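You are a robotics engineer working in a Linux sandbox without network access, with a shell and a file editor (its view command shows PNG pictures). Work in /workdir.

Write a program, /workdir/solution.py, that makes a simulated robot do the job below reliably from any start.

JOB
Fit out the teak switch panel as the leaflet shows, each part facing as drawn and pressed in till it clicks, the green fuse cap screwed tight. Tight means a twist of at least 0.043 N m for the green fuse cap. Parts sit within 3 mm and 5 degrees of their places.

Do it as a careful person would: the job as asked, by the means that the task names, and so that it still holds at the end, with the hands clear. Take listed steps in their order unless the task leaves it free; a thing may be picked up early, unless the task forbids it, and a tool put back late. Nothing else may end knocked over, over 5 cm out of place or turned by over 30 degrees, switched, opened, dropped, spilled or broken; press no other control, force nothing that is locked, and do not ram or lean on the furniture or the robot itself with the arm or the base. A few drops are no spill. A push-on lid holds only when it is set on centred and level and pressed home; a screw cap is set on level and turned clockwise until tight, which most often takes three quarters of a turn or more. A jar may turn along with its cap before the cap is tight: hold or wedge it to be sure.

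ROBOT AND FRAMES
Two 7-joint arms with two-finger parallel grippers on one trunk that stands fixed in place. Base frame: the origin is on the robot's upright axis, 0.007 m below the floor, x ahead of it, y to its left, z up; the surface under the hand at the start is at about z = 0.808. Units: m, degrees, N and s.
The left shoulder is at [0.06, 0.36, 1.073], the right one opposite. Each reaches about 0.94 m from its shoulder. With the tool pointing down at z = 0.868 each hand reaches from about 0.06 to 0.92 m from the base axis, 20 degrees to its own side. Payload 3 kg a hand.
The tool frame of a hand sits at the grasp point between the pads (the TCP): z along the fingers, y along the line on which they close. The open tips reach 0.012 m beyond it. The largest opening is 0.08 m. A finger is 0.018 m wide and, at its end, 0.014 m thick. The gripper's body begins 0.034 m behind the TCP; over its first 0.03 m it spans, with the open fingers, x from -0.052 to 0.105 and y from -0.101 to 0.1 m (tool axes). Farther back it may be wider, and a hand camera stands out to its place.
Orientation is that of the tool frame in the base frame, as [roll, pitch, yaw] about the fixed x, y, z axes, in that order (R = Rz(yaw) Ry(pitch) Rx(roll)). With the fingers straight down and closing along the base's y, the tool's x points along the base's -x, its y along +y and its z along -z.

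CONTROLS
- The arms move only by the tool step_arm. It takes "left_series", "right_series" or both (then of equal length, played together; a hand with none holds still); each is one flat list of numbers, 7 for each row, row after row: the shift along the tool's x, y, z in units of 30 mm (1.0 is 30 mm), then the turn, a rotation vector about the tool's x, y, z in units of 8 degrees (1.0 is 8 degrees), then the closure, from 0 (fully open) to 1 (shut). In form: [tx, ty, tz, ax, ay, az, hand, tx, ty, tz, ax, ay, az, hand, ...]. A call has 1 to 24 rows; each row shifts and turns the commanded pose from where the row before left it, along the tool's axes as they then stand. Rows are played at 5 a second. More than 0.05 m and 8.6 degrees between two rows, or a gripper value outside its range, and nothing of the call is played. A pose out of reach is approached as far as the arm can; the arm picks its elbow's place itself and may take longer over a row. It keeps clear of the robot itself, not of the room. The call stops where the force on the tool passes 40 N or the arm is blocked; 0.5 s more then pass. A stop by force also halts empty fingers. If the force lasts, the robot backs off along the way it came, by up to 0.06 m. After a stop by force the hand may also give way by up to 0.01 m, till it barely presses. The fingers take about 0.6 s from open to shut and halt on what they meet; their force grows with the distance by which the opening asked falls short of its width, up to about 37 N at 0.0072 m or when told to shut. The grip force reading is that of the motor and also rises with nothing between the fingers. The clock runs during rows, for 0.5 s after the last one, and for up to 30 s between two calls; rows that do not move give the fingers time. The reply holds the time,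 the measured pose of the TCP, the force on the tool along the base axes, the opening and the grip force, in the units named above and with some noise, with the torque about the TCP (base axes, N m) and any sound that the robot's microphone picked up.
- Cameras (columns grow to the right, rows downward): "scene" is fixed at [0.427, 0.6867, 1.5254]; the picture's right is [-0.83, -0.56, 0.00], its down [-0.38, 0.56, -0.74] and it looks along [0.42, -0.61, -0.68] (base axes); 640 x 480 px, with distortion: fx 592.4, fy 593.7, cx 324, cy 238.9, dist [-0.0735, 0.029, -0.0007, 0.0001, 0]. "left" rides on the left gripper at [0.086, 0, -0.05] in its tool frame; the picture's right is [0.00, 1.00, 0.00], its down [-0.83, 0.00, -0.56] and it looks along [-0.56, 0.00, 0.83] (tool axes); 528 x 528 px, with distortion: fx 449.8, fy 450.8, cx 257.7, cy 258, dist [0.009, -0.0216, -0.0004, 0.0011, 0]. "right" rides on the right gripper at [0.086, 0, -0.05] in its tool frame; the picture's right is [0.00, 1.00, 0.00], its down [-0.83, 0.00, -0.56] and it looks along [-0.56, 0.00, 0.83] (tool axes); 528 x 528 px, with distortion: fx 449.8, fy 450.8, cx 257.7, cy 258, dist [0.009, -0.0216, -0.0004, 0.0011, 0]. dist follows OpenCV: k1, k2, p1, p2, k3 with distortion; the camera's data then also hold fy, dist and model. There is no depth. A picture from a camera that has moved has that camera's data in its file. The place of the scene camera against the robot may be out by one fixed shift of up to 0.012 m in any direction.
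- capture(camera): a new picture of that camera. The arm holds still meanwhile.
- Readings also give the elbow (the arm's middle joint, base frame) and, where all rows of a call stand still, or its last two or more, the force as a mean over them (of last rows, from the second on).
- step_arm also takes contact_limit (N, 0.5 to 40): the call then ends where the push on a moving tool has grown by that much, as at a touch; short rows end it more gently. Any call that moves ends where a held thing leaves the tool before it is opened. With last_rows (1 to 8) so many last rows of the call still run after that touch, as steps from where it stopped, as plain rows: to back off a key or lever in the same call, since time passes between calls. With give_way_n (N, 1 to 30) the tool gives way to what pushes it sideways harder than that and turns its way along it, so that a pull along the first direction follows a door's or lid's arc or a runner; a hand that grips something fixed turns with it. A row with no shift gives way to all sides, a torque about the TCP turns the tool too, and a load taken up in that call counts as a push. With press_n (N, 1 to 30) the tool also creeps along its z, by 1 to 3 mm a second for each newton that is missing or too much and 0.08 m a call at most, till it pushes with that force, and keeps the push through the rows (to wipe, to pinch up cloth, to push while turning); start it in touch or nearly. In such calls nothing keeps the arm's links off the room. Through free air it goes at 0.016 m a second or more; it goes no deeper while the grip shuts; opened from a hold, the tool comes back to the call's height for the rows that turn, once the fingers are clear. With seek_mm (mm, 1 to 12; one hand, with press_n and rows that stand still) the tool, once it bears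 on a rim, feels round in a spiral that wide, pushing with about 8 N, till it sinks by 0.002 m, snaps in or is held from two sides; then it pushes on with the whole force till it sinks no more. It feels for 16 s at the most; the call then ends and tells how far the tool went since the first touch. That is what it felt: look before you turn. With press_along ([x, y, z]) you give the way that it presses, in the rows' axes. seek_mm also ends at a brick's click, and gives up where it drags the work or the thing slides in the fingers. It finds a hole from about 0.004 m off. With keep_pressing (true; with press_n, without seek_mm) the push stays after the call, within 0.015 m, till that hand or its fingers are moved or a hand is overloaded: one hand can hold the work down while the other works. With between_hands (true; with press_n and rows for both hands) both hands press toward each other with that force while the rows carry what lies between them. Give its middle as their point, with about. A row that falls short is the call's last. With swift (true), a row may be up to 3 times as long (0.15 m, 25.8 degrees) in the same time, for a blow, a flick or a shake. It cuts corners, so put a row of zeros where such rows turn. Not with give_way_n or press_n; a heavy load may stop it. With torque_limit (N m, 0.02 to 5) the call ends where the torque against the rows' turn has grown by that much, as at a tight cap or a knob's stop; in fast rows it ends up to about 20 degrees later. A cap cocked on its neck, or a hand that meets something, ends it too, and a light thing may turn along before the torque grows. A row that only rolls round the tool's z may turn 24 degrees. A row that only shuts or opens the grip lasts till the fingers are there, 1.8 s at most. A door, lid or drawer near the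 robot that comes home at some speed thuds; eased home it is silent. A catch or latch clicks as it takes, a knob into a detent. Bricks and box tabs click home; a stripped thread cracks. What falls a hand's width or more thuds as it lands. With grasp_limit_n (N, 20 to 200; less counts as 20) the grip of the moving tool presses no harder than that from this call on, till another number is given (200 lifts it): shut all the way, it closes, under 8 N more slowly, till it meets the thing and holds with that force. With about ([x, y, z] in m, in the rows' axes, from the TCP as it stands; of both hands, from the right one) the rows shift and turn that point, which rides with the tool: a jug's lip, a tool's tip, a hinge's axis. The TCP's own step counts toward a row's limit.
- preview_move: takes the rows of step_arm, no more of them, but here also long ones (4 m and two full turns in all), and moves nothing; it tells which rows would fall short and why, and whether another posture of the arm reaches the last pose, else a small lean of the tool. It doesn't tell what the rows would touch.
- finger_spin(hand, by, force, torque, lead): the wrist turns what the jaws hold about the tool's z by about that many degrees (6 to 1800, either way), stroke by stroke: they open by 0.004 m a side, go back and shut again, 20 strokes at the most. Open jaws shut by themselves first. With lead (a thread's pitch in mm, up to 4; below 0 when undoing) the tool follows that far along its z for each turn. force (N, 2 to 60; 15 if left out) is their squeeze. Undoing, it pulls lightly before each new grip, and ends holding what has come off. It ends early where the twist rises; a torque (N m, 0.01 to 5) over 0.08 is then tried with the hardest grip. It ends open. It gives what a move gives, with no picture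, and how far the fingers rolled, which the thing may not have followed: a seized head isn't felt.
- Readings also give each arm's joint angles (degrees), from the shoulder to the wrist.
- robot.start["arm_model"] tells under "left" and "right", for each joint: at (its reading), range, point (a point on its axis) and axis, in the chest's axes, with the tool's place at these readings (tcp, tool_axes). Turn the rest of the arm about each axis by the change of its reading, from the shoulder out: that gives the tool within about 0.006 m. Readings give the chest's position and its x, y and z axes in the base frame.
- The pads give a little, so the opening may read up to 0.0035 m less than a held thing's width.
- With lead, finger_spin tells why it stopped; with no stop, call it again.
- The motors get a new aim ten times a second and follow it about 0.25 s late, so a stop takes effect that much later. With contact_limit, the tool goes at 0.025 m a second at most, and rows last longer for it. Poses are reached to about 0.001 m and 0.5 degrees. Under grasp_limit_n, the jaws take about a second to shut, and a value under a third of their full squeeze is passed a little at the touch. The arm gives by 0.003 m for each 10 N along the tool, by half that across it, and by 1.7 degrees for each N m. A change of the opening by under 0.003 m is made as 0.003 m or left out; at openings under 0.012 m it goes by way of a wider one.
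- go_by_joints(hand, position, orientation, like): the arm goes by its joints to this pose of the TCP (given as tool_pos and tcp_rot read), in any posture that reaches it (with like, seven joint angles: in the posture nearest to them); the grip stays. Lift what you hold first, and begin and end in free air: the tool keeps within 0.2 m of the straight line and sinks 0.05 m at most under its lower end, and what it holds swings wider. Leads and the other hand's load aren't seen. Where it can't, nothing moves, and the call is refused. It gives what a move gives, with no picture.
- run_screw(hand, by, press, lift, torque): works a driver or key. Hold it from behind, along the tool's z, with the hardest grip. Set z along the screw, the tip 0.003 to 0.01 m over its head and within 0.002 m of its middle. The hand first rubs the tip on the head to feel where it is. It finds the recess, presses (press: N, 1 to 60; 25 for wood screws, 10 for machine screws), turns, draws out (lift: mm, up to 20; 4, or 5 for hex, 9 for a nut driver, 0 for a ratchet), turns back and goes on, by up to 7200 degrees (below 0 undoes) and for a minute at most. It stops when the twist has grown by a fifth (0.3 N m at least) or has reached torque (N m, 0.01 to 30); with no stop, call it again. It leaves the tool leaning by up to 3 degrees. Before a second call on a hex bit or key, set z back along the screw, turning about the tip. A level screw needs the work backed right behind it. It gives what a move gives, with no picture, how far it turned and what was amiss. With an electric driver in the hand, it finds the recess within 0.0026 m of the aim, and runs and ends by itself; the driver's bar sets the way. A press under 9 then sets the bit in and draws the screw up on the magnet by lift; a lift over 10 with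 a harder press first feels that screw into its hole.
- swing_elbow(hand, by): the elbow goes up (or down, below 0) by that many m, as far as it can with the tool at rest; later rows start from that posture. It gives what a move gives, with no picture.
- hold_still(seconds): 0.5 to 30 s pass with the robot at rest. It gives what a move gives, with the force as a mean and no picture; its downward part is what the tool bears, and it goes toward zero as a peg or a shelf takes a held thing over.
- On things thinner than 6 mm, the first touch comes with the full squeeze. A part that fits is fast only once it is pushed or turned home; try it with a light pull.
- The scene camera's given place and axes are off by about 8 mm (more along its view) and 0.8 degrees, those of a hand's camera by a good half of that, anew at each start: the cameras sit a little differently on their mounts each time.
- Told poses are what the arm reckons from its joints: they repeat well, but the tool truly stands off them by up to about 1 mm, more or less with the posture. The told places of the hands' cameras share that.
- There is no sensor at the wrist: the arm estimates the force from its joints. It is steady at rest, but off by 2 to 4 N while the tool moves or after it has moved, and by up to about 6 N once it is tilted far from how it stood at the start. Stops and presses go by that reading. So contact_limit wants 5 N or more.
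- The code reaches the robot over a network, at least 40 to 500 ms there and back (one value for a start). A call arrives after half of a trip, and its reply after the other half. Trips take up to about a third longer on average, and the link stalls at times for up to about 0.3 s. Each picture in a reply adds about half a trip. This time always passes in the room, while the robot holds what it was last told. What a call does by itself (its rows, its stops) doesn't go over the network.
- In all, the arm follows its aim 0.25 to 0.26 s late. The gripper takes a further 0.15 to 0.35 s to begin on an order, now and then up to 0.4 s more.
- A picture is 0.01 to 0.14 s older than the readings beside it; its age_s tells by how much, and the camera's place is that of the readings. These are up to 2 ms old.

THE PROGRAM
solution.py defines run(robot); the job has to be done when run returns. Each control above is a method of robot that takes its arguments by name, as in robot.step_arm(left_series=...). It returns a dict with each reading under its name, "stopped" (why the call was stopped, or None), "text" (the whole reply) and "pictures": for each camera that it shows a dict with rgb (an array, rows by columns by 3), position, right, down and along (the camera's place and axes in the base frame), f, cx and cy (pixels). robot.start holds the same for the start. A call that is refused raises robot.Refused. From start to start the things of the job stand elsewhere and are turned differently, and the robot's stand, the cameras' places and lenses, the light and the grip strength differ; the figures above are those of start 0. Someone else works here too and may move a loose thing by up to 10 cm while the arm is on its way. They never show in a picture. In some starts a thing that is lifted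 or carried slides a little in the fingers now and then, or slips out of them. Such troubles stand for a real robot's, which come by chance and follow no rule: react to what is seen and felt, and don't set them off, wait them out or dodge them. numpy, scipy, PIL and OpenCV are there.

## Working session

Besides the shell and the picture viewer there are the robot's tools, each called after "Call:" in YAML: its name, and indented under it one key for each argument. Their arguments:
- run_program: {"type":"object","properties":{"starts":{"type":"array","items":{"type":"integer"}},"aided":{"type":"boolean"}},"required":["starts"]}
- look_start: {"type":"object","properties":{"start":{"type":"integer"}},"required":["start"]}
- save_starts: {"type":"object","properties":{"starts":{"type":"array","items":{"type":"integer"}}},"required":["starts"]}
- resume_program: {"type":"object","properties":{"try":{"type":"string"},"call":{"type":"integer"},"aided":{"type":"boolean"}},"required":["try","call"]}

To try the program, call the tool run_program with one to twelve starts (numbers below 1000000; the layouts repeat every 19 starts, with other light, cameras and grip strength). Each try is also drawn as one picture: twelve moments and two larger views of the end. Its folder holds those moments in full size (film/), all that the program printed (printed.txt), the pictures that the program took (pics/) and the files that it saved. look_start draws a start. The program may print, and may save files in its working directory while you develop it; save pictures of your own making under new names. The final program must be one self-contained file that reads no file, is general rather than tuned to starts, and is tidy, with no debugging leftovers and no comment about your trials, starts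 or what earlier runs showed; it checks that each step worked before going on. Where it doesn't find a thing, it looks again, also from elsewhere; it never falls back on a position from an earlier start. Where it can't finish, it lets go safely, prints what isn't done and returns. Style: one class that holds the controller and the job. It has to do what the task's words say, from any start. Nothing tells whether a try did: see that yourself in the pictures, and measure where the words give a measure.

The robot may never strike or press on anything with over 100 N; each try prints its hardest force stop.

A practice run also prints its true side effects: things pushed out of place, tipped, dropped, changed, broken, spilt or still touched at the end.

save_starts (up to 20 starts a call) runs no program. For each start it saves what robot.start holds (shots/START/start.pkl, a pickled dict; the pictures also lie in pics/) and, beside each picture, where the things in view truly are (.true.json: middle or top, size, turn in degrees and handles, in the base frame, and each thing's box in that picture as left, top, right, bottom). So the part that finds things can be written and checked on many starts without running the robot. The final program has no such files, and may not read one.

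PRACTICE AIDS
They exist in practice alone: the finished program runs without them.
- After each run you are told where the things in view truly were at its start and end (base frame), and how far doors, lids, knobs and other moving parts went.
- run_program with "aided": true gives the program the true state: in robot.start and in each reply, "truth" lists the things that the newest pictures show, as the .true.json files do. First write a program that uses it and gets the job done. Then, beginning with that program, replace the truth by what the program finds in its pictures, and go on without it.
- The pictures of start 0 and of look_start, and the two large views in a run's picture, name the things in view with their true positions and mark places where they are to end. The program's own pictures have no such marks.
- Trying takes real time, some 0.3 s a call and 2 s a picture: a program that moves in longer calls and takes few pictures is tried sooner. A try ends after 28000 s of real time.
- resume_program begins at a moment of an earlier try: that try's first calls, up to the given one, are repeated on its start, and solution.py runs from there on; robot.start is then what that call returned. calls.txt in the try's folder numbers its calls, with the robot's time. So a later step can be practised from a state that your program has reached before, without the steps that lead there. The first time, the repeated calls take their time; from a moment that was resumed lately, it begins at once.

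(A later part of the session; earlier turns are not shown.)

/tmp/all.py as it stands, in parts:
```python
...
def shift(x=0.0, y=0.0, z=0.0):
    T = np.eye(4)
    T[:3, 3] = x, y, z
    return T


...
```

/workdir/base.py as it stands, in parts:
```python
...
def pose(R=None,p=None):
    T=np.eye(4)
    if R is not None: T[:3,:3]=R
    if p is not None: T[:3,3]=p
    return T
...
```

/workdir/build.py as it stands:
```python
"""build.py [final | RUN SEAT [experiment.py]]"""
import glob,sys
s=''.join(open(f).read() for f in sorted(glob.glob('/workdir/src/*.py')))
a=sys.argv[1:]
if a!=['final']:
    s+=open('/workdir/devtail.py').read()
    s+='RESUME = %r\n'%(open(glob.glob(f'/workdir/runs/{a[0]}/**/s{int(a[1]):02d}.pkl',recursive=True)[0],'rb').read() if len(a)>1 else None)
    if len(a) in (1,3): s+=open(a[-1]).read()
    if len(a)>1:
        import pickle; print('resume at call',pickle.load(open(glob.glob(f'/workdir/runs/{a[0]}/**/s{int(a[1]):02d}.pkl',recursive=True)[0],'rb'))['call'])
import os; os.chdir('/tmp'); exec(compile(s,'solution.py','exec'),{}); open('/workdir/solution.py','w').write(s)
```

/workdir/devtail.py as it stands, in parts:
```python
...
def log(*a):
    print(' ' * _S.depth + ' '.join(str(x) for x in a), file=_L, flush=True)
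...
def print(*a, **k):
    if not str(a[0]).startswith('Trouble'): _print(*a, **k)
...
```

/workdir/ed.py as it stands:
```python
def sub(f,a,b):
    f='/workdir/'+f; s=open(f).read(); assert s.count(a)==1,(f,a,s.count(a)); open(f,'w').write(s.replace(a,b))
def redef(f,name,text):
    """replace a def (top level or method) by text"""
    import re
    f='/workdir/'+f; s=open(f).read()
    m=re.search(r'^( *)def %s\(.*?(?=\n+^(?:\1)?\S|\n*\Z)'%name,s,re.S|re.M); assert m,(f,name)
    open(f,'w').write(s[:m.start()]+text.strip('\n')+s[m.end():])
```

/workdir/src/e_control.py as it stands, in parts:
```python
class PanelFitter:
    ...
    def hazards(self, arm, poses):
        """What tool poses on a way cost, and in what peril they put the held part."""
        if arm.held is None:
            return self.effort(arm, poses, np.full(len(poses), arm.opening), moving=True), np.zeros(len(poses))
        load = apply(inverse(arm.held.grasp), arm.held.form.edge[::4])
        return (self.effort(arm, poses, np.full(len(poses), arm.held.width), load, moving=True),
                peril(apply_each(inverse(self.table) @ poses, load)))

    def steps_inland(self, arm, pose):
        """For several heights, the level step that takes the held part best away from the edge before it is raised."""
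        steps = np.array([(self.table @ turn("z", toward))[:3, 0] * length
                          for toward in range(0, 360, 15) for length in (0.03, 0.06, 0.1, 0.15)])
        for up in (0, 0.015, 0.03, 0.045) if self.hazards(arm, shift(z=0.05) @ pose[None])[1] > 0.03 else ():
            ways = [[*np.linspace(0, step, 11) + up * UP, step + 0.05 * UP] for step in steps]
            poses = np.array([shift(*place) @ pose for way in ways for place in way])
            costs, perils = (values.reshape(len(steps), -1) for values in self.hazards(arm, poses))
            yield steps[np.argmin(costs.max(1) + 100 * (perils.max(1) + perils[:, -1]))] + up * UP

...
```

Call:
run_program:
  starts: [61,63,64,66,68,70,71,72,74,77,78,79]

```text
start 61: the program ran to its end; ended at 0 s after 0 calls; force stops 0; side effects: none; picture: runs/041_start61/film.png
truly, at the start (base frame, m): pilot lamp module middle [0.76, -0.244, 0.806], turned -56.0 degrees; fuse holder module middle [0.801, -0.402, 0.806], turned 0.0 degrees; white switch module middle [0.638, 0.115, 0.806], turned 152.0 degrees; white switch module middle [0.747, 0.202, 0.806], turned -100.0 degrees; white switch module middle [0.688, 0.266, 0.806], turned -176.0 degrees; white switch module middle [0.961, 0.292, 0.806], turned 70.0 degrees; fan regulator module middle [0.738, 0.133, 0.817], turned -169.0 degrees; red main switch module middle [0.682, -0.238, 0.814], turned 171.0 degrees; grey blank module middle [0.616, 0.23, 0.806], turned -112.0 degrees; white switch module middle [0.612, -0.392, 0.806], turned -121.0 degrees; socket module middle [0.697, -0.32, 0.812], turned 150.0 degrees; white switch module middle [0.605, -0.311, 0.806], turned 23.0 degrees; blue bell push module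 middle [0.652, 0.172, 0.814], turned -96.0 degrees; blue cover frame middle [0.91, 0.185, 0.801], turned -8.0 degrees; blue cover frame middle [0.851, -0.331, 0.801], turned -6.0 degrees; green fuse cap middle [0.815, -0.339, 0.805], turned 178.0 degrees
truly, at the end (base frame, m): pilot lamp module middle [0.76, -0.244, 0.806], turned -56.0 degrees; fuse holder module middle [0.801, -0.402, 0.806], turned 0.0 degrees; white switch module middle [0.638, 0.115, 0.806], turned 152.0 degrees; white switch module middle [0.747, 0.202, 0.806], turned -100.0 degrees; white switch module middle [0.688, 0.266, 0.806], turned -176.0 degrees; white switch module middle [0.961, 0.292, 0.806], turned 70.0 degrees; fan regulator module middle [0.738, 0.133, 0.817], turned -169.0 degrees; red main switch module middle [0.682, -0.238, 0.814], turned 171.0 degrees; grey blank module middle [0.616, 0.23, 0.806], turned -112.0 degrees; white switch module middle [0.612, -0.392, 0.806], turned -121.0 degrees; socket module middle [0.697, -0.32, 0.812], turned 150.0 degrees; white switch module middle [0.605, -0.311, 0.806], turned 23.0 degrees; blue bell push module middle [0.652, 0.172, 0.814], turned -96.0 degrees; blue cover frame middle [0.91, 0.185, 0.801], turned -8.0 degrees; blue cover frame middle [0.851, -0.331, 0.801], turned -6.0 degrees; green fuse cap middle [0.815, -0.339, 0.805], turned 178.0 degrees
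^^^^^^^^^^^^^^^^^^^^^^^
  File "solution.py", line 1239, in detours
    firsts, lasts = ([np.zeros(3), *self.steps_inland(arm, pose)] for pose in (arm.aim, goal))
    ^^^^^^^^^^^^^
  File "solution.py", line 1239, in <genexpr>
    firsts, lasts = ([np.zeros(3), *self.steps_inland(arm, pose)] for pose in (arm.aim, goal))
                     ^^^^^^^^^^^^^^^^^^^^^^^^^^^^^^^^^^^^^^^^^^^^
  File "solution.py", line 1220, in steps_inland
    steps = np.array([(self.table @ turn("z", toward))[:3, 0] * length
                       ~~~~~~~~~~~^~~~~~~~~~~~~~~~~~~
ValueError: matmul: Input operand 0 does not have enough dimensions (has 0, gufunc core with signature (n?,k),(k,m?)->(n?,m?) requires 1)

fitted 0 calls 0 cpu 1

start 63: the program ran to its end; ended at 0 s after 0 calls; force stops 0; side effects: none; picture: runs/041_start63/film.png
truly, at the start (base frame, m): pilot lamp module middle [0.653, -0.411, 0.817], turned 46.0 degrees; fuse holder module middle [0.952, -0.412, 0.817], turned -101.0 degrees; white switch module middle [0.617, 0.039, 0.816], turned 102.0 degrees; white switch module middle [0.655, 0.145, 0.817], turned -48.0 degrees; white switch module middle [0.865, 0.303, 0.817], turned 101.0 degrees; white switch module middle [0.715, 0.313, 0.817], turned 5.0 degrees; fan regulator module middle [0.729, 0.145, 0.827], turned -86.0 degrees; red main switch module middle [0.712, -0.228, 0.824], turned -84.0 degrees; grey blank module middle [0.718, 0.219, 0.817], turned -10.0 degrees; white switch module middle [0.618, -0.191, 0.816], turned -163.0 degrees; socket module middle [0.711, -0.321, 0.822], turned -91.0 degrees; white switch module middle [0.818, -0.245, 0.817], turned 98.0 degrees; blue bell push module middle [0.641, 0.274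, 0.817], turned -116.0 degrees; blue cover frame middle [0.907, 0.215, 0.811], turned 10.0 degrees; blue cover frame middle [0.905, -0.317, 0.811], turned 0.0 degrees; green fuse cap middle [0.88, -0.405, 0.815], turned -77.0 degrees
truly, at the end (base frame, m): pilot lamp module middle [0.653, -0.411, 0.817], turned 46.0 degrees; fuse holder module middle [0.952, -0.412, 0.817], turned -101.0 degrees; white switch module middle [0.617, 0.039, 0.816], turned 102.0 degrees; white switch module middle [0.655, 0.145, 0.817], turned -48.0 degrees; white switch module middle [0.865, 0.303, 0.817], turned 101.0 degrees; white switch module middle [0.715, 0.313, 0.817], turned 5.0 degrees; fan regulator module middle [0.729, 0.145, 0.827], turned -86.0 degrees; red main switch module middle [0.712, -0.228, 0.824], turned -84.0 degrees; grey blank module middle [0.718, 0.219, 0.817], turned -10.0 degrees; white switch module middle [0.618, -0.191, 0.816], turned -163.0 degrees; socket module middle [0.711, -0.321, 0.822], turned -91.0 degrees; white switch module middle [0.818, -0.245, 0.817], turned 98.0 degrees; blue bell push module middle [0.641, 0.274, 0.817], turned -116.0 degrees; blue cover frame middle [0.907, 0.215, 0.811], turned 10.0 degrees; blue cover frame middle [0.905, -0.317, 0.811], turned 0.0 degrees; green fuse cap middle [0.88, -0.405, 0.815], turned -77.0 degrees
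^^^^^^^^^^^^^^^^^^^^^^^
  File "solution.py", line 1239, in detours
    firsts, lasts = ([np.zeros(3), *self.steps_inland(arm, pose)] for pose in (arm.aim, goal))
    ^^^^^^^^^^^^^
  File "solution.py", line 1239, in <genexpr>
    firsts, lasts = ([np.zeros(3), *self.steps_inland(arm, pose)] for pose in (arm.aim, goal))
                     ^^^^^^^^^^^^^^^^^^^^^^^^^^^^^^^^^^^^^^^^^^^^
  File "solution.py", line 1220, in steps_inland
    steps = np.array([(self.table @ turn("z", toward))[:3, 0] * length
                       ~~~~~~~~~~~^~~~~~~~~~~~~~~~~~~
ValueError: matmul: Input operand 0 does not have enough dimensions (has 0, gufunc core with signature (n?,k),(k,m?)->(n?,m?) requires 1)

fitted 0 calls 0 cpu 1

start 64: the program ran to its end; ended at 0 s after 0 calls; force stops 0; side effects: none; picture: runs/041_start64/film.png
truly, at the start (base frame, m): pilot lamp module middle [0.629, -0.25, 0.813], turned -93.0 degrees; fuse holder module middle [0.664, -0.328, 0.813], turned 5.0 degrees; white switch module middle [0.768, 0.24, 0.813], turned 68.0 degrees; white switch module middle [0.654, 0.225, 0.813], turned 102.0 degrees; white switch module middle [0.671, 0.288, 0.813], turned -14.0 degrees; white switch module middle [0.934, 0.233, 0.813], turned 137.0 degrees; fan regulator module middle [0.771, 0.077, 0.824], turned -96.0 degrees; red main switch module middle [0.821, -0.439, 0.821], turned 103.0 degrees; grey blank module middle [0.832, 0.236, 0.813], turned -95.0 degrees; white switch module middle [0.58, -0.174, 0.814], turned 86.0 degrees; socket module middle [0.734, -0.262, 0.819], turned -87.0 degrees; white switch module middle [0.585, -0.428, 0.821], turned -88.0 degrees; blue bell push module middle [0.661, 0.098, 0.813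], turned -135.0 degrees; blue cover frame middle [0.903, 0.155, 0.808], turned -6.0 degrees; blue cover frame middle [0.848, -0.362, 0.808], turned -6.0 degrees; green fuse cap middle [0.6, -0.35, 0.812], turned 175.0 degrees
truly, at the end (base frame, m): pilot lamp module middle [0.629, -0.25, 0.813], turned -93.0 degrees; fuse holder module middle [0.664, -0.328, 0.813], turned 5.0 degrees; white switch module middle [0.768, 0.24, 0.813], turned 68.0 degrees; white switch module middle [0.654, 0.225, 0.813], turned 102.0 degrees; white switch module middle [0.671, 0.288, 0.813], turned -14.0 degrees; white switch module middle [0.934, 0.233, 0.813], turned 137.0 degrees; fan regulator module middle [0.771, 0.077, 0.824], turned -96.0 degrees; red main switch module middle [0.821, -0.439, 0.821], turned 103.0 degrees; grey blank module middle [0.832, 0.236, 0.813], turned -95.0 degrees; white switch module middle [0.58, -0.174, 0.814], turned 86.0 degrees; socket module middle [0.734, -0.262, 0.819], turned -87.0 degrees; white switch module middle [0.585, -0.428, 0.821], turned -88.0 degrees; blue bell push module middle [0.661, 0.098, 0.813], turned -135.0 degrees; blue cover frame middle [0.903, 0.155, 0.808], turned -6.0 degrees; blue cover frame middle [0.848, -0.362, 0.808], turned -6.0 degrees; green fuse cap middle [0.6, -0.35, 0.812], turned 175.0 degrees
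^^^^^^^^^^^^^^^^^^^^^^^
  File "solution.py", line 1239, in detours
    firsts, lasts = ([np.zeros(3), *self.steps_inland(arm, pose)] for pose in (arm.aim, goal))
    ^^^^^^^^^^^^^
  File "solution.py", line 1239, in <genexpr>
    firsts, lasts = ([np.zeros(3), *self.steps_inland(arm, pose)] for pose in (arm.aim, goal))
                     ^^^^^^^^^^^^^^^^^^^^^^^^^^^^^^^^^^^^^^^^^^^^
  File "solution.py", line 1220, in steps_inland
    steps = np.array([(self.table @ turn("z", toward))[:3, 0] * length
                       ~~~~~~~~~~~^~~~~~~~~~~~~~~~~~~
ValueError: matmul: Input operand 0 does not have enough dimensions (has 0, gufunc core with signature (n?,k),(k,m?)->(n?,m?) requires 1)

fitted 0 calls 0 cpu 1

start 66: the program ran to its end; ended at 0 s after 0 calls; force stops 0; side effects: none; picture: runs/041_start66/film.png
truly, at the start (base frame, m): fuse holder module middle [0.699, -0.327, 0.819], turned 83.0 degrees; white switch module middle [0.687, 0.166, 0.819], turned 93.0 degrees; white switch module middle [0.701, 0.303, 0.819], turned -137.0 degrees; white switch module middle [0.715, 0.382, 0.819], turned 90.0 degrees; white switch module middle [0.939, 0.369, 0.819], turned -52.0 degrees; fan regulator module middle [0.796, 0.181, 0.83], turned -126.0 degrees; red main switch module middle [0.793, -0.161, 0.827], turned -105.0 degrees; grey blank module middle [0.792, 0.36, 0.819], turned 120.0 degrees; white switch module middle [0.711, -0.248, 0.827], turned -65.0 degrees; socket module middle [0.798, -0.246, 0.825], turned -169.0 degrees; white switch module middle [0.868, -0.155, 0.819], turned -161.0 degrees; blue bell push module middle [0.695, 0.229, 0.819], turned -83.0 degrees; blue cover frame middle [0.931, 0.28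, 0.813], turned 3.0 degrees; blue cover frame middle [0.96, -0.239, 0.813], turned 3.0 degrees; green fuse cap middle [0.733, -0.378, 0.817], turned -162.0 degrees; black regulator knob middle [0.762, 0.242, 0.816], turned 167.0 degrees
truly, at the end (base frame, m): fuse holder module middle [0.699, -0.327, 0.819], turned 83.0 degrees; white switch module middle [0.687, 0.166, 0.819], turned 93.0 degrees; white switch module middle [0.701, 0.303, 0.819], turned -137.0 degrees; white switch module middle [0.715, 0.382, 0.819], turned 90.0 degrees; white switch module middle [0.939, 0.369, 0.819], turned -52.0 degrees; fan regulator module middle [0.796, 0.181, 0.83], turned -126.0 degrees; red main switch module middle [0.793, -0.161, 0.827], turned -105.0 degrees; grey blank module middle [0.792, 0.36, 0.819], turned 120.0 degrees; white switch module middle [0.711, -0.248, 0.827], turned -65.0 degrees; socket module middle [0.798, -0.246, 0.825], turned -169.0 degrees; white switch module middle [0.868, -0.155, 0.819], turned -161.0 degrees; blue bell push module middle [0.695, 0.229, 0.819], turned -83.0 degrees; blue cover frame middle [0.931, 0.28, 0.813], turned 3.0 degrees; blue cover frame middle [0.96, -0.239, 0.813], turned 3.0 degrees; green fuse cap middle [0.733, -0.378, 0.817], turned -162.0 degrees; black regulator knob middle [0.762, 0.242, 0.816], turned 167.0 degrees
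^^^^^^^^^^^^^^^^^^^^^^^
  File "solution.py", line 1239, in detours
    firsts, lasts = ([np.zeros(3), *self.steps_inland(arm, pose)] for pose in (arm.aim, goal))
    ^^^^^^^^^^^^^
  File "solution.py", line 1239, in <genexpr>
    firsts, lasts = ([np.zeros(3), *self.steps_inland(arm, pose)] for pose in (arm.aim, goal))
                     ^^^^^^^^^^^^^^^^^^^^^^^^^^^^^^^^^^^^^^^^^^^^
  File "solution.py", line 1220, in steps_inland
    steps = np.array([(self.table @ turn("z", toward))[:3, 0] * length
                       ~~~~~~~~~~~^~~~~~~~~~~~~~~~~~~
ValueError: matmul: Input operand 0 does not have enough dimensions (has 0, gufunc core with signature (n?,k),(k,m?)->(n?,m?) requires 1)

fitted 0 calls 0 cpu 1

start 68: the program ran to its end; ended at 0 s after 0 calls; force stops 0; side effects: none; picture: runs/041_start68/film.png
truly, at the start (base frame, m): pilot lamp module middle [0.826, -0.238, 0.804], turned 169.0 degrees; fuse holder module middle [0.688, -0.215, 0.81], turned -52.0 degrees; white switch module middle [0.666, 0.294, 0.804], turned -14.0 degrees; white switch module middle [0.622, 0.158, 0.804], turned -176.0 degrees; white switch module middle [0.732, 0.26, 0.804], turned 89.0 degrees; white switch module middle [0.822, 0.293, 0.804], turned -100.0 degrees; fan regulator module middle [0.752, 0.173, 0.815], turned 176.0 degrees; red main switch module middle [0.754, -0.244, 0.812], turned 86.0 degrees; grey blank module middle [0.687, 0.161, 0.804], turned 82.0 degrees; white switch module middle [0.65, -0.297, 0.804], turned -12.0 degrees; socket module middle [0.743, -0.314, 0.81], turned -101.0 degrees; white switch module middle [0.895, -0.379, 0.804], turned -93.0 degrees; blue bell push module middle [0.653, 0.227,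 0.804], turned -146.0 degrees; blue cover frame middle [0.91, 0.208, 0.799], turned -1.0 degrees; blue cover frame middle [0.898, -0.312, 0.799], turned -1.0 degrees; green fuse cap middle [0.832, -0.366, 0.803], turned 30.0 degrees
truly, at the end (base frame, m): pilot lamp module middle [0.826, -0.238, 0.804], turned 169.0 degrees; fuse holder module middle [0.688, -0.215, 0.81], turned -52.0 degrees; white switch module middle [0.666, 0.294, 0.804], turned -14.0 degrees; white switch module middle [0.622, 0.158, 0.804], turned -176.0 degrees; white switch module middle [0.732, 0.26, 0.804], turned 89.0 degrees; white switch module middle [0.822, 0.293, 0.804], turned -100.0 degrees; fan regulator module middle [0.752, 0.173, 0.815], turned 176.0 degrees; red main switch module middle [0.754, -0.244, 0.812], turned 86.0 degrees; grey blank module middle [0.687, 0.161, 0.804], turned 82.0 degrees; white switch module middle [0.65, -0.297, 0.804], turned -12.0 degrees; socket module middle [0.743, -0.314, 0.81], turned -101.0 degrees; white switch module middle [0.895, -0.379, 0.804], turned -93.0 degrees; blue bell push module middle [0.653, 0.227, 0.804], turned -146.0 degrees; blue cover frame middle [0.91, 0.208, 0.799], turned -1.0 degrees; blue cover frame middle [0.898, -0.312, 0.799], turned -1.0 degrees; green fuse cap middle [0.832, -0.366, 0.803], turned 30.0 degrees
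^^^^^^^^^^^^^^^^^^^^^^^
  File "solution.py", line 1239, in detours
    firsts, lasts = ([np.zeros(3), *self.steps_inland(arm, pose)] for pose in (arm.aim, goal))
    ^^^^^^^^^^^^^
  File "solution.py", line 1239, in <genexpr>
    firsts, lasts = ([np.zeros(3), *self.steps_inland(arm, pose)] for pose in (arm.aim, goal))
                     ^^^^^^^^^^^^^^^^^^^^^^^^^^^^^^^^^^^^^^^^^^^^
  File "solution.py", line 1220, in steps_inland
    steps = np.array([(self.table @ turn("z", toward))[:3, 0] * length
                       ~~~~~~~~~~~^~~~~~~~~~~~~~~~~~~
ValueError: matmul: Input operand 0 does not have enough dimensions (has 0, gufunc core with signature (n?,k),(k,m?)->(n?,m?) requires 1)

fitted 0 calls 0 cpu 1

start 70: the program ran to its end; ended at 0 s after 0 calls; force stops 0; side effects: none; picture: runs/041_start70/film.png
truly, at the start (base frame, m): pilot lamp module middle [0.669, -0.265, 0.819], turned 63.0 degrees; fuse holder module middle [0.888, -0.47, 0.819], turned -54.0 degrees; white switch module middle [0.656, 0.058, 0.827], turned -97.0 degrees; white switch module middle [0.718, 0.211, 0.819], turned -130.0 degrees; white switch module middle [0.65, 0.144, 0.819], turned 59.0 degrees; white switch module middle [0.924, 0.218, 0.819], turned 116.0 degrees; fan regulator module middle [0.735, 0.113, 0.83], turned -104.0 degrees; red main switch module middle [0.783, -0.285, 0.827], turned -19.0 degrees; grey blank module middle [0.828, 0.231, 0.819], turned -148.0 degrees; white switch module middle [0.573, -0.301, 0.819], turned 173.0 degrees; socket module middle [0.699, -0.353, 0.825], turned -106.0 degrees; blue bell push module middle [0.801, 0.061, 0.819], turned 122.0 degrees; blue cover frame middle [0.891, 0.146, 0.813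], turned -6.0 degrees; blue cover frame middle [0.849, -0.378, 0.813], turned -6.0 degrees; green fuse cap middle [0.769, -0.377, 0.817], turned -23.0 degrees; black regulator knob middle [0.749, 0.269, 0.816], turned -156.0 degrees
truly, at the end (base frame, m): pilot lamp module middle [0.669, -0.265, 0.819], turned 63.0 degrees; fuse holder module middle [0.888, -0.47, 0.819], turned -54.0 degrees; white switch module middle [0.656, 0.058, 0.827], turned -97.0 degrees; white switch module middle [0.718, 0.211, 0.819], turned -130.0 degrees; white switch module middle [0.65, 0.144, 0.819], turned 59.0 degrees; white switch module middle [0.924, 0.218, 0.819], turned 116.0 degrees; fan regulator module middle [0.735, 0.113, 0.83], turned -104.0 degrees; red main switch module middle [0.783, -0.285, 0.827], turned -19.0 degrees; grey blank module middle [0.828, 0.231, 0.819], turned -148.0 degrees; white switch module middle [0.573, -0.301, 0.819], turned 173.0 degrees; socket module middle [0.699, -0.353, 0.825], turned -106.0 degrees; blue bell push module middle [0.801, 0.061, 0.819], turned 122.0 degrees; blue cover frame middle [0.891, 0.146, 0.813], turned -6.0 degrees; blue cover frame middle [0.849, -0.378, 0.813], turned -6.0 degrees; green fuse cap middle [0.769, -0.377, 0.817], turned -23.0 degrees; black regulator knob middle [0.749, 0.269, 0.816], turned -156.0 degrees
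^^^^^^^^^^^^^^^^^^^^^^^
  File "solution.py", line 1239, in detours
    firsts, lasts = ([np.zeros(3), *self.steps_inland(arm, pose)] for pose in (arm.aim, goal))
    ^^^^^^^^^^^^^
  File "solution.py", line 1239, in <genexpr>
    firsts, lasts = ([np.zeros(3), *self.steps_inland(arm, pose)] for pose in (arm.aim, goal))
                     ^^^^^^^^^^^^^^^^^^^^^^^^^^^^^^^^^^^^^^^^^^^^
  File "solution.py", line 1220, in steps_inland
    steps = np.array([(self.table @ turn("z", toward))[:3, 0] * length
                       ~~~~~~~~~~~^~~~~~~~~~~~~~~~~~~
ValueError: matmul: Input operand 0 does not have enough dimensions (has 0, gufunc core with signature (n?,k),(k,m?)->(n?,m?) requires 1)

fitted 0 calls 0 cpu 1

start 71: the program ran to its end; ended at 0 s after 0 calls; force stops 0; side effects: none; picture: runs/041_start71/film.png
truly, at the start (base frame, m): pilot lamp module middle [0.664, -0.142, 0.812], turned 172.0 degrees; fuse holder module middle [0.596, -0.277, 0.812], turned -149.0 degrees; white switch module middle [0.661, 0.307, 0.812], turned -112.0 degrees; white switch module middle [0.847, 0.381, 0.812], turned -125.0 degrees; white switch module middle [0.753, 0.328, 0.812], turned 150.0 degrees; white switch module middle [0.687, 0.39, 0.812], turned 135.0 degrees; fan regulator module middle [0.731, 0.261, 0.822], turned -97.0 degrees; red main switch module middle [0.719, -0.137, 0.819], turned -96.0 degrees; grey blank module middle [0.962, 0.369, 0.812], turned -8.0 degrees; white switch module middle [0.602, -0.162, 0.812], turned 132.0 degrees; socket module middle [0.713, -0.223, 0.818], turned -89.0 degrees; white switch module middle [0.828, -0.325, 0.812], turned 85.0 degrees; blue bell push module middle [0.776, 0.41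, 0.812], turned -2.0 degrees; blue cover frame middle [0.908, 0.291, 0.806], turned -5.0 degrees; blue cover frame middle [0.867, -0.227, 0.806], turned -5.0 degrees; green fuse cap middle [0.801, -0.12, 0.81], turned 64.0 degrees
truly, at the end (base frame, m): pilot lamp module middle [0.664, -0.142, 0.812], turned 172.0 degrees; fuse holder module middle [0.596, -0.277, 0.812], turned -149.0 degrees; white switch module middle [0.661, 0.307, 0.812], turned -112.0 degrees; white switch module middle [0.847, 0.381, 0.812], turned -125.0 degrees; white switch module middle [0.753, 0.328, 0.812], turned 150.0 degrees; white switch module middle [0.687, 0.39, 0.812], turned 135.0 degrees; fan regulator module middle [0.731, 0.261, 0.822], turned -97.0 degrees; red main switch module middle [0.719, -0.137, 0.819], turned -96.0 degrees; grey blank module middle [0.962, 0.369, 0.812], turned -8.0 degrees; white switch module middle [0.602, -0.162, 0.812], turned 132.0 degrees; socket module middle [0.713, -0.223, 0.818], turned -89.0 degrees; white switch module middle [0.828, -0.325, 0.812], turned 85.0 degrees; blue bell push module middle [0.776, 0.41, 0.812], turned -2.0 degrees; blue cover frame middle [0.908, 0.291, 0.806], turned -5.0 degrees; blue cover frame middle [0.867, -0.227, 0.806], turned -5.0 degrees; green fuse cap middle [0.801, -0.12, 0.81], turned 64.0 degrees
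^^^^^^^^^^^^^^^^^^^^^^^
  File "solution.py", line 1239, in detours
    firsts, lasts = ([np.zeros(3), *self.steps_inland(arm, pose)] for pose in (arm.aim, goal))
    ^^^^^^^^^^^^^
  File "solution.py", line 1239, in <genexpr>
    firsts, lasts = ([np.zeros(3), *self.steps_inland(arm, pose)] for pose in (arm.aim, goal))
                     ^^^^^^^^^^^^^^^^^^^^^^^^^^^^^^^^^^^^^^^^^^^^
  File "solution.py", line 1220, in steps_inland
    steps = np.array([(self.table @ turn("z", toward))[:3, 0] * length
                       ~~~~~~~~~~~^~~~~~~~~~~~~~~~~~~
ValueError: matmul: Input operand 0 does not have enough dimensions (has 0, gufunc core with signature (n?,k),(k,m?)->(n?,m?) requires 1)

fitted 0 calls 0 cpu 1

start 72: the program ran to its end; ended at 0 s after 0 calls; force stops 0; side effects: none; picture: runs/041_start72/film.png
truly, at the start (base frame, m): pilot lamp module middle [0.613, -0.18, 0.808], turned -70.0 degrees; fuse holder module middle [0.921, -0.357, 0.808], turned -50.0 degrees; white switch module middle [0.689, 0.186, 0.815], turned -119.0 degrees; white switch module middle [0.601, 0.227, 0.808], turned 49.0 degrees; white switch module middle [0.932, 0.314, 0.808], turned 47.0 degrees; white switch module middle [0.783, 0.325, 0.808], turned -160.0 degrees; fan regulator module middle [0.762, 0.167, 0.818], turned -15.0 degrees; red main switch module middle [0.762, -0.198, 0.815], turned -52.0 degrees; grey blank module middle [0.855, 0.333, 0.808], turned -4.0 degrees; white switch module middle [0.624, -0.278, 0.808], turned -130.0 degrees; socket module middle [0.696, -0.28, 0.814], turned -82.0 degrees; white switch module middle [0.57, -0.354, 0.807], turned -163.0 degrees; blue bell push module middle [0.713, 0.269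, 0.808], turned 28.0 degrees; blue cover frame middle [0.88, 0.239, 0.802], turned -2.0 degrees; blue cover frame middle [0.864, -0.281, 0.802], turned -2.0 degrees; green fuse cap middle [0.807, -0.366, 0.806], turned -27.0 degrees
truly, at the end (base frame, m): pilot lamp module middle [0.613, -0.18, 0.808], turned -70.0 degrees; fuse holder module middle [0.921, -0.357, 0.808], turned -50.0 degrees; white switch module middle [0.689, 0.186, 0.815], turned -119.0 degrees; white switch module middle [0.601, 0.227, 0.808], turned 49.0 degrees; white switch module middle [0.932, 0.314, 0.808], turned 47.0 degrees; white switch module middle [0.783, 0.325, 0.808], turned -160.0 degrees; fan regulator module middle [0.762, 0.167, 0.818], turned -15.0 degrees; red main switch module middle [0.762, -0.198, 0.815], turned -52.0 degrees; grey blank module middle [0.855, 0.333, 0.808], turned -4.0 degrees; white switch module middle [0.624, -0.278, 0.808], turned -130.0 degrees; socket module middle [0.696, -0.28, 0.814], turned -82.0 degrees; white switch module middle [0.57, -0.354, 0.807], turned -163.0 degrees; blue bell push module middle [0.713, 0.269, 0.808], turned 28.0 degrees; blue cover frame middle [0.88, 0.239, 0.802], turned -2.0 degrees; blue cover frame middle [0.864, -0.281, 0.802], turned -2.0 degrees; green fuse cap middle [0.807, -0.366, 0.806], turned -27.0 degrees
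^^^^^^^^^^^^^^^^^^^^^^^
  File "solution.py", line 1239, in detours
    firsts, lasts = ([np.zeros(3), *self.steps_inland(arm, pose)] for pose in (arm.aim, goal))
    ^^^^^^^^^^^^^
  File "solution.py", line 1239, in <genexpr>
    firsts, lasts = ([np.zeros(3), *self.steps_inland(arm, pose)] for pose in (arm.aim, goal))
                     ^^^^^^^^^^^^^^^^^^^^^^^^^^^^^^^^^^^^^^^^^^^^
  File "solution.py", line 1220, in steps_inland
    steps = np.array([(self.table @ turn("z", toward))[:3, 0] * length
                       ~~~~~~~~~~~^~~~~~~~~~~~~~~~~~~
ValueError: matmul: Input operand 0 does not have enough dimensions (has 0, gufunc core with signature (n?,k),(k,m?)->(n?,m?) requires 1)

fitted 0 calls 0 cpu 1

start 74: the program ran to its end; ended at 0 s after 0 calls; force stops 0; side effects: none; picture: runs/041_start74/film.png
truly, at the start (base frame, m): pilot lamp module middle [0.593, -0.133, 0.816], turned 44.0 degrees; fuse holder module middle [0.579, 0.023, 0.816], turned -173.0 degrees; white switch module middle [0.668, 0.22, 0.824], turned -111.0 degrees; white switch module middle [0.639, 0.282, 0.816], turned 79.0 degrees; white switch module middle [0.817, 0.221, 0.816], turned -57.0 degrees; white switch module middle [0.748, 0.38, 0.816], turned 85.0 degrees; fan regulator module middle [0.737, 0.222, 0.827], turned -98.0 degrees; red main switch module middle [0.733, -0.127, 0.824], turned 15.0 degrees; grey blank module middle [0.872, 0.403, 0.816], turned 58.0 degrees; white switch module middle [0.632, -0.211, 0.816], turned 116.0 degrees; socket module middle [0.661, -0.146, 0.822], turned 81.0 degrees; white switch module middle [0.577, -0.311, 0.816], turned 80.0 degrees; blue bell push module middle [0.725, 0.293, 0.816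], turned -15.0 degrees; blue cover frame middle [0.896, 0.293, 0.81], turned -6.0 degrees; blue cover frame middle [0.825, -0.229, 0.81], turned -2.0 degrees; green fuse cap middle [0.633, -0.315, 0.814], turned 180.0 degrees
truly, at the end (base frame, m): pilot lamp module middle [0.593, -0.133, 0.816], turned 44.0 degrees; fuse holder module middle [0.579, 0.023, 0.816], turned -173.0 degrees; white switch module middle [0.668, 0.22, 0.824], turned -111.0 degrees; white switch module middle [0.639, 0.282, 0.816], turned 79.0 degrees; white switch module middle [0.817, 0.221, 0.816], turned -57.0 degrees; white switch module middle [0.748, 0.38, 0.816], turned 85.0 degrees; fan regulator module middle [0.737, 0.222, 0.827], turned -98.0 degrees; red main switch module middle [0.733, -0.127, 0.824], turned 15.0 degrees; grey blank module middle [0.872, 0.403, 0.816], turned 58.0 degrees; white switch module middle [0.632, -0.211, 0.816], turned 116.0 degrees; socket module middle [0.661, -0.146, 0.822], turned 81.0 degrees; white switch module middle [0.577, -0.311, 0.816], turned 80.0 degrees; blue bell push module middle [0.725, 0.293, 0.816], turned -15.0 degrees; blue cover frame middle [0.896, 0.293, 0.81], turned -6.0 degrees; blue cover frame middle [0.825, -0.229, 0.81], turned -2.0 degrees; green fuse cap middle [0.633, -0.315, 0.814], turned 180.0 degrees
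^^^^^^^^^^^^^^^^^^^^^^^
  File "solution.py", line 1239, in detours
    firsts, lasts = ([np.zeros(3), *self.steps_inland(arm, pose)] for pose in (arm.aim, goal))
    ^^^^^^^^^^^^^
  File "solution.py", line 1239, in <genexpr>
    firsts, lasts = ([np.zeros(3), *self.steps_inland(arm, pose)] for pose in (arm.aim, goal))
                     ^^^^^^^^^^^^^^^^^^^^^^^^^^^^^^^^^^^^^^^^^^^^
  File "solution.py", line 1220, in steps_inland
    steps = np.array([(self.table @ turn("z", toward))[:3, 0] * length
                       ~~~~~~~~~~~^~~~~~~~~~~~~~~~~~~
ValueError: matmul: Input operand 0 does not have enough dimensions (has 0, gufunc core with signature (n?,k),(k,m?)->(n?,m?) requires 1)

fitted 0 calls 0 cpu 1

start 77: the program ran to its end; ended at 0 s after 0 calls; force stops 0; side effects: none; picture: runs/041_start77/film.png
truly, at the start (base frame, m): pilot lamp module middle [0.747, -0.145, 0.809], turned 178.0 degrees; fuse holder module middle [0.632, -0.357, 0.809], turned 84.0 degrees; white switch module middle [0.595, 0.315, 0.809], turned -6.0 degrees; white switch module middle [0.823, 0.405, 0.809], turned -86.0 degrees; white switch module middle [0.893, 0.381, 0.809], turned 99.0 degrees; white switch module middle [0.753, 0.372, 0.809], turned 68.0 degrees; fan regulator module middle [0.677, 0.253, 0.819], turned -54.0 degrees; red main switch module middle [0.638, -0.288, 0.816], turned 139.0 degrees; grey blank module middle [0.754, 0.192, 0.809], turned -2.0 degrees; white switch module middle [0.614, -0.226, 0.809], turned -86.0 degrees; socket module middle [0.727, -0.21, 0.815], turned 94.0 degrees; white switch module middle [0.609, -0.174, 0.809], turned 129.0 degrees; blue bell push module middle [0.681, 0.369, 0.809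], turned -82.0 degrees; blue cover frame middle [0.859, 0.29, 0.803], turned 2.0 degrees; blue cover frame middle [0.88, -0.23, 0.803], turned 2.0 degrees; green fuse cap middle [0.676, -0.153, 0.807], turned -72.0 degrees
truly, at the end (base frame, m): pilot lamp module middle [0.747, -0.145, 0.809], turned 178.0 degrees; fuse holder module middle [0.632, -0.357, 0.809], turned 84.0 degrees; white switch module middle [0.595, 0.315, 0.809], turned -6.0 degrees; white switch module middle [0.823, 0.405, 0.809], turned -86.0 degrees; white switch module middle [0.893, 0.381, 0.809], turned 99.0 degrees; white switch module middle [0.753, 0.372, 0.809], turned 68.0 degrees; fan regulator module middle [0.677, 0.253, 0.819], turned -54.0 degrees; red main switch module middle [0.638, -0.288, 0.816], turned 139.0 degrees; grey blank module middle [0.754, 0.192, 0.809], turned -2.0 degrees; white switch module middle [0.614, -0.226, 0.809], turned -86.0 degrees; socket module middle [0.727, -0.21, 0.815], turned 94.0 degrees; white switch module middle [0.609, -0.174, 0.809], turned 129.0 degrees; blue bell push module middle [0.681, 0.369, 0.809], turned -82.0 degrees; blue cover frame middle [0.859, 0.29, 0.803], turned 2.0 degrees; blue cover frame middle [0.88, -0.23, 0.803], turned 2.0 degrees; green fuse cap middle [0.676, -0.153, 0.807], turned -72.0 degrees
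^^^^^^^^^^^^^^^^^^^^^^^
  File "solution.py", line 1239, in detours
    firsts, lasts = ([np.zeros(3), *self.steps_inland(arm, pose)] for pose in (arm.aim, goal))
    ^^^^^^^^^^^^^
  File "solution.py", line 1239, in <genexpr>
    firsts, lasts = ([np.zeros(3), *self.steps_inland(arm, pose)] for pose in (arm.aim, goal))
                     ^^^^^^^^^^^^^^^^^^^^^^^^^^^^^^^^^^^^^^^^^^^^
  File "solution.py", line 1220, in steps_inland
    steps = np.array([(self.table @ turn("z", toward))[:3, 0] * length
                       ~~~~~~~~~~~^~~~~~~~~~~~~~~~~~~
ValueError: matmul: Input operand 0 does not have enough dimensions (has 0, gufunc core with signature (n?,k),(k,m?)->(n?,m?) requires 1)

fitted 0 calls 0 cpu 1

start 78: the program ran to its end; ended at 0 s after 0 calls; force stops 0; side effects: none; picture: runs/041_start78/film.png
truly, at the start (base frame, m): pilot lamp module middle [0.803, -0.385, 0.81], turned -47.0 degrees; fuse holder module middle [0.609, -0.35, 0.81], turned 18.0 degrees; white switch module middle [0.598, 0.146, 0.81], turned 64.0 degrees; white switch module middle [0.8, 0.139, 0.81], turned 20.0 degrees; white switch module middle [0.595, 0.206, 0.81], turned -109.0 degrees; white switch module middle [0.735, 0.16, 0.81], turned -176.0 degrees; fan regulator module middle [0.729, 0.227, 0.821], turned -9.0 degrees; red main switch module middle [0.876, -0.389, 0.818], turned -153.0 degrees; grey blank module middle [0.83, 0.32, 0.81], turned -52.0 degrees; white switch module middle [0.677, -0.191, 0.818], turned -121.0 degrees; socket module middle [0.704, -0.266, 0.816], turned -110.0 degrees; white switch module middle [0.564, -0.205, 0.81], turned -178.0 degrees; blue bell push module middle [0.661, 0.165, 0.81], turned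 80.0 degrees; blue cover frame middle [0.877, 0.238, 0.804], turned -6.0 degrees; blue cover frame middle [0.85, -0.298, 0.804], turned -3.0 degrees; green fuse cap middle [0.857, -0.286, 0.808], turned -172.0 degrees
truly, at the end (base frame, m): pilot lamp module middle [0.803, -0.385, 0.81], turned -47.0 degrees; fuse holder module middle [0.609, -0.35, 0.81], turned 18.0 degrees; white switch module middle [0.598, 0.146, 0.81], turned 64.0 degrees; white switch module middle [0.8, 0.139, 0.81], turned 20.0 degrees; white switch module middle [0.595, 0.206, 0.81], turned -109.0 degrees; white switch module middle [0.735, 0.16, 0.81], turned -176.0 degrees; fan regulator module middle [0.729, 0.227, 0.821], turned -9.0 degrees; red main switch module middle [0.876, -0.389, 0.818], turned -153.0 degrees; grey blank module middle [0.83, 0.32, 0.81], turned -52.0 degrees; white switch module middle [0.677, -0.191, 0.818], turned -121.0 degrees; socket module middle [0.704, -0.266, 0.816], turned -110.0 degrees; white switch module middle [0.564, -0.205, 0.81], turned -178.0 degrees; blue bell push module middle [0.661, 0.165, 0.81], turned 80.0 degrees; blue cover frame middle [0.877, 0.238, 0.804], turned -6.0 degrees; blue cover frame middle [0.85, -0.298, 0.804], turned -3.0 degrees; green fuse cap middle [0.857, -0.286, 0.808], turned -172.0 degrees
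^^^^^^^^^^^^^^^^^^^^^^^
  File "solution.py", line 1239, in detours
    firsts, lasts = ([np.zeros(3), *self.steps_inland(arm, pose)] for pose in (arm.aim, goal))
    ^^^^^^^^^^^^^
  File "solution.py", line 1239, in <genexpr>
    firsts, lasts = ([np.zeros(3), *self.steps_inland(arm, pose)] for pose in (arm.aim, goal))
                     ^^^^^^^^^^^^^^^^^^^^^^^^^^^^^^^^^^^^^^^^^^^^
  File "solution.py", line 1220, in steps_inland
    steps = np.array([(self.table @ turn("z", toward))[:3, 0] * length
                       ~~~~~~~~~~~^~~~~~~~~~~~~~~~~~~
ValueError: matmul: Input operand 0 does not have enough dimensions (has 0, gufunc core with signature (n?,k),(k,m?)->(n?,m?) requires 1)

fitted 0 calls 0 cpu 1

start 79: the program ran to its end; ended at 0 s after 0 calls; force stops 0; side effects: none; picture: runs/041_start79/film.png
truly, at the start (base frame, m): pilot lamp module middle [0.653, -0.226, 0.809], turned 150.0 degrees; fuse holder module middle [0.826, -0.233, 0.809], turned 116.0 degrees; white switch module middle [0.649, 0.126, 0.809], turned -155.0 degrees; white switch module middle [0.734, 0.304, 0.809], turned -129.0 degrees; white switch module middle [0.683, 0.215, 0.809], turned -3.0 degrees; white switch module middle [0.931, 0.316, 0.809], turned 1.0 degrees; fan regulator module middle [0.837, 0.133, 0.819], turned 5.0 degrees; red main switch module middle [0.65, -0.304, 0.816], turned 24.0 degrees; grey blank module middle [0.756, 0.117, 0.809], turned -61.0 degrees; white switch module middle [0.614, -0.08, 0.808], turned -176.0 degrees; socket module middle [0.739, -0.234, 0.815], turned 159.0 degrees; white switch module middle [0.674, -0.391, 0.809], turned 8.0 degrees; blue bell push module middle [0.619, 0.026, 0.808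], turned -96.0 degrees; blue cover frame middle [0.913, 0.231, 0.803], turned 6.0 degrees; blue cover frame middle [0.902, -0.311, 0.803], turned -1.0 degrees; green fuse cap middle [0.826, -0.311, 0.807], turned -125.0 degrees
truly, at the end (base frame, m): pilot lamp module middle [0.653, -0.226, 0.809], turned 150.0 degrees; fuse holder module middle [0.826, -0.233, 0.809], turned 116.0 degrees; white switch module middle [0.649, 0.126, 0.809], turned -155.0 degrees; white switch module middle [0.734, 0.304, 0.809], turned -129.0 degrees; white switch module middle [0.683, 0.215, 0.809], turned -3.0 degrees; white switch module middle [0.931, 0.316, 0.809], turned 1.0 degrees; fan regulator module middle [0.837, 0.133, 0.819], turned 5.0 degrees; red main switch module middle [0.65, -0.304, 0.816], turned 24.0 degrees; grey blank module middle [0.756, 0.117, 0.809], turned -61.0 degrees; white switch module middle [0.614, -0.08, 0.808], turned -176.0 degrees; socket module middle [0.739, -0.234, 0.815], turned 159.0 degrees; white switch module middle [0.674, -0.391, 0.809], turned 8.0 degrees; blue bell push module middle [0.619, 0.026, 0.808], turned -96.0 degrees; blue cover frame middle [0.913, 0.231, 0.803], turned 6.0 degrees; blue cover frame middle [0.902, -0.311, 0.803], turned -1.0 degrees; green fuse cap middle [0.826, -0.311, 0.807], turned -125.0 degrees
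^^^^^^^^^^^^^^^^^^^^^^^
  File "solution.py", line 1239, in detours
    firsts, lasts = ([np.zeros(3), *self.steps_inland(arm, pose)] for pose in (arm.aim, goal))
    ^^^^^^^^^^^^^
  File "solution.py", line 1239, in <genexpr>
    firsts, lasts = ([np.zeros(3), *self.steps_inland(arm, pose)] for pose in (arm.aim, goal))
                     ^^^^^^^^^^^^^^^^^^^^^^^^^^^^^^^^^^^^^^^^^^^^
  File "solution.py", line 1220, in steps_inland
    steps = np.array([(self.table @ turn("z", toward))[:3, 0] * length
                       ~~~~~~~~~~~^~~~~~~~~~~~~~~~~~~
ValueError: matmul: Input operand 0 does not have enough dimensions (has 0, gufunc core with signature (n?,k),(k,m?)->(n?,m?) requires 1)

fitted 0 calls 0 cpu 1
```

```bash
cd /workdir && python - <<'E'
from ed import *
sub('src/e_control.py','''before it is raised."""
        steps =''','''before it is raised."""
        if self.hazards(arm, shift(z=0.05) @ pose[None])[1] < 0.03:
            return
        steps =''')
sub('src/e_control.py','''        for up in (0, 0.015, 0.03, 0.045) if self.hazards(arm, shift(z=0.05) @ pose[None])[1] > 0.03 else ():
''','''        for up in (0, 0.015, 0.03, 0.045):
''')
E
python build.py
```

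```text
(no output)
```

Call:
run_program:
  starts: [68,79]

```text
start 68: the program ran to its end; ended at 1980 s after 1004 calls; force stops 0; side effects: none; picture: runs/042_start68/film.png
truly, at the start (base frame, m): pilot lamp module middle [0.826, -0.238, 0.804], turned 169.0 degrees; fuse holder module middle [0.688, -0.215, 0.81], turned -52.0 degrees; white switch module middle [0.666, 0.294, 0.804], turned -14.0 degrees; white switch module middle [0.622, 0.158, 0.804], turned -176.0 degrees; white switch module middle [0.732, 0.26, 0.804], turned 89.0 degrees; white switch module middle [0.822, 0.293, 0.804], turned -100.0 degrees; fan regulator module middle [0.752, 0.173, 0.815], turned 176.0 degrees; red main switch module middle [0.754, -0.244, 0.812], turned 86.0 degrees; grey blank module middle [0.687, 0.161, 0.804], turned 82.0 degrees; white switch module middle [0.65, -0.297, 0.804], turned -12.0 degrees; socket module middle [0.743, -0.314, 0.81], turned -101.0 degrees; white switch module middle [0.895, -0.379, 0.804], turned -93.0 degrees; blue bell push module middle [0.653, 0.227, 0.804], turned -146.0 degrees; blue cover frame middle [0.91, 0.208, 0.799], turned -1.0 degrees; blue cover frame middle [0.898, -0.312, 0.799], turned -1.0 degrees; green fuse cap middle [0.832, -0.366, 0.803], turned 30.0 degrees
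truly, at the end (base frame, m): pilot lamp module middle [0.786, 0.029, 0.835], turned -91.0 degrees; fuse holder module middle [0.786, 0.006, 0.835], turned -91.0 degrees; white switch module middle [0.7, -0.038, 0.836], turned -91.0 degrees; white switch module middle [0.783, -0.086, 0.837], turned -91.0 degrees; white switch module middle [0.784, -0.063, 0.837], turned -91.0 degrees; white switch module middle [0.785, -0.04, 0.836], turned -91.0 degrees; fan regulator module middle [0.783, -0.12, 0.839], turned -91.0 degrees; red main switch module middle [0.701, 0.02, 0.836], turned -91.0 degrees; grey blank module middle [0.701, -0.015, 0.834], turned 89.0 degrees; white switch module middle [0.786, -0.017, 0.836], turned -91.0 degrees; socket module middle [0.699, -0.072, 0.834], turned -91.0 degrees; white switch module middle [0.698, -0.107, 0.836], turned -91.0 degrees; blue bell push module middle [0.698, -0.13, 0.836], turned 89.0 degrees; blue cover frame middle [0.699, -0.049, 0.845], turned -91.0 degrees; blue cover frame middle [0.784, -0.051, 0.845], turned 89.0 degrees; green fuse cap middle [0.786, 0.006, 0.855], turned 107.0 degrees
All parts have clicked home and the fuse cap is tight.
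fitted 18 calls 1004 cpu 376

start 79: the program ran to its end; ended at 2200 s after 982 calls; force stops 0; side effects: none; picture: runs/042_start79/film.png
truly, at the start (base frame, m): pilot lamp module middle [0.653, -0.226, 0.809], turned 150.0 degrees; fuse holder module middle [0.826, -0.233, 0.809], turned 116.0 degrees; white switch module middle [0.649, 0.126, 0.809], turned -155.0 degrees; white switch module middle [0.734, 0.304, 0.809], turned -129.0 degrees; white switch module middle [0.683, 0.215, 0.809], turned -3.0 degrees; white switch module middle [0.931, 0.316, 0.809], turned 1.0 degrees; fan regulator module middle [0.837, 0.133, 0.819], turned 5.0 degrees; red main switch module middle [0.65, -0.304, 0.816], turned 24.0 degrees; grey blank module middle [0.756, 0.117, 0.809], turned -61.0 degrees; white switch module middle [0.614, -0.08, 0.808], turned -176.0 degrees; socket module middle [0.739, -0.234, 0.815], turned 159.0 degrees; white switch module middle [0.674, -0.391, 0.809], turned 8.0 degrees; blue bell push module middle [0.619, 0.026, 0.808], turned -96.0 degrees; blue cover frame middle [0.913, 0.231, 0.803], turned 6.0 degrees; blue cover frame middle [0.902, -0.311, 0.803], turned -1.0 degrees; green fuse cap middle [0.826, -0.311, 0.807], turned -125.0 degrees
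truly, at the end (base frame, m): pilot lamp module middle [0.788, 0.029, 0.84], turned 89.0 degrees; fuse holder module middle [0.788, 0.006, 0.839], turned -91.0 degrees; white switch module middle [0.787, -0.086, 0.841], turned -91.0 degrees; white switch module middle [0.788, -0.04, 0.841], turned -91.0 degrees; white switch module middle [0.788, -0.017, 0.841], turned -91.0 degrees; white switch module middle [0.787, -0.063, 0.841], turned -91.0 degrees; fan regulator module middle [0.786, -0.12, 0.844], turned -91.0 degrees; red main switch module middle [0.703, 0.019, 0.841], turned -91.0 degrees; grey blank module middle [0.703, -0.016, 0.839], turned 89.0 degrees; white switch module middle [0.703, -0.039, 0.84], turned -91.0 degrees; socket module middle [0.702, -0.073, 0.839], turned -91.0 degrees; white switch module middle [0.701, -0.108, 0.841], turned -91.0 degrees; blue bell push module middle [0.701, -0.131, 0.84], turned -91.0 degrees; blue cover frame middle [0.702, -0.05, 0.849], turned -91.0 degrees; blue cover frame middle [0.787, -0.051, 0.849], turned 89.0 degrees; green fuse cap middle [0.788, 0.006, 0.86], turned 76.0 degrees
All parts have clicked home and the fuse cap is tight.
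fitted 18 calls 982 cpu 505
```

```bash
cd /workdir && python - <<'E'
import re,glob
for f in glob.glob('runs/042_*/log.txt'):
    L=open(f).read().split('\n'); cur=None
    for l in L:
        m=re.search(r'pick #(\d+) (\w+) (.*?) \[(.*?)\]',l)
        if m:
            x,y,z=map(float,m[4].split()); cur=(m[3],x,y) if min(x+146,400-abs(y))<50 else None
        if cur and re.match(r'\s*(hold|SLID)',l): print(f[5:16],cur,l.strip()); cur=None
E
```

```text
042_start79 ('switch', -13.0, 357.2) hold #248 [-0.2  0.3 -0.4  0.   0.   0. ] sup 0.63 op 45.0
042_start79 ('switch', 178.4, 369.3) hold #306 [-0.1  0.1 -0.3 -0.1  0.   0. ] sup 0.74 op 44.2
042_start79 ('switch', -125.1, -30.5) hold #563 [-0.3  0.  -0.4 -0.1 -0.   0.1] sup 0.52 op 45.0
042_start79 ('bell push', -130.2, 75.4) hold #709 [ 0.1  0.   0.1 -0.1  0.   0.1] sup 0.63 op 44.2
042_start68 ('switch', -120.9, 205.8) hold #357 [-0.1  0.4 -0.1 -0.   0.1  0.1] sup 0.61 op 44.3
042_start68 ('knob', 7.8, 366.5) hold #900 [-0.3  0.  -0.4 -0.  -0.  -0. ] sup 0.49 op 24.8
```

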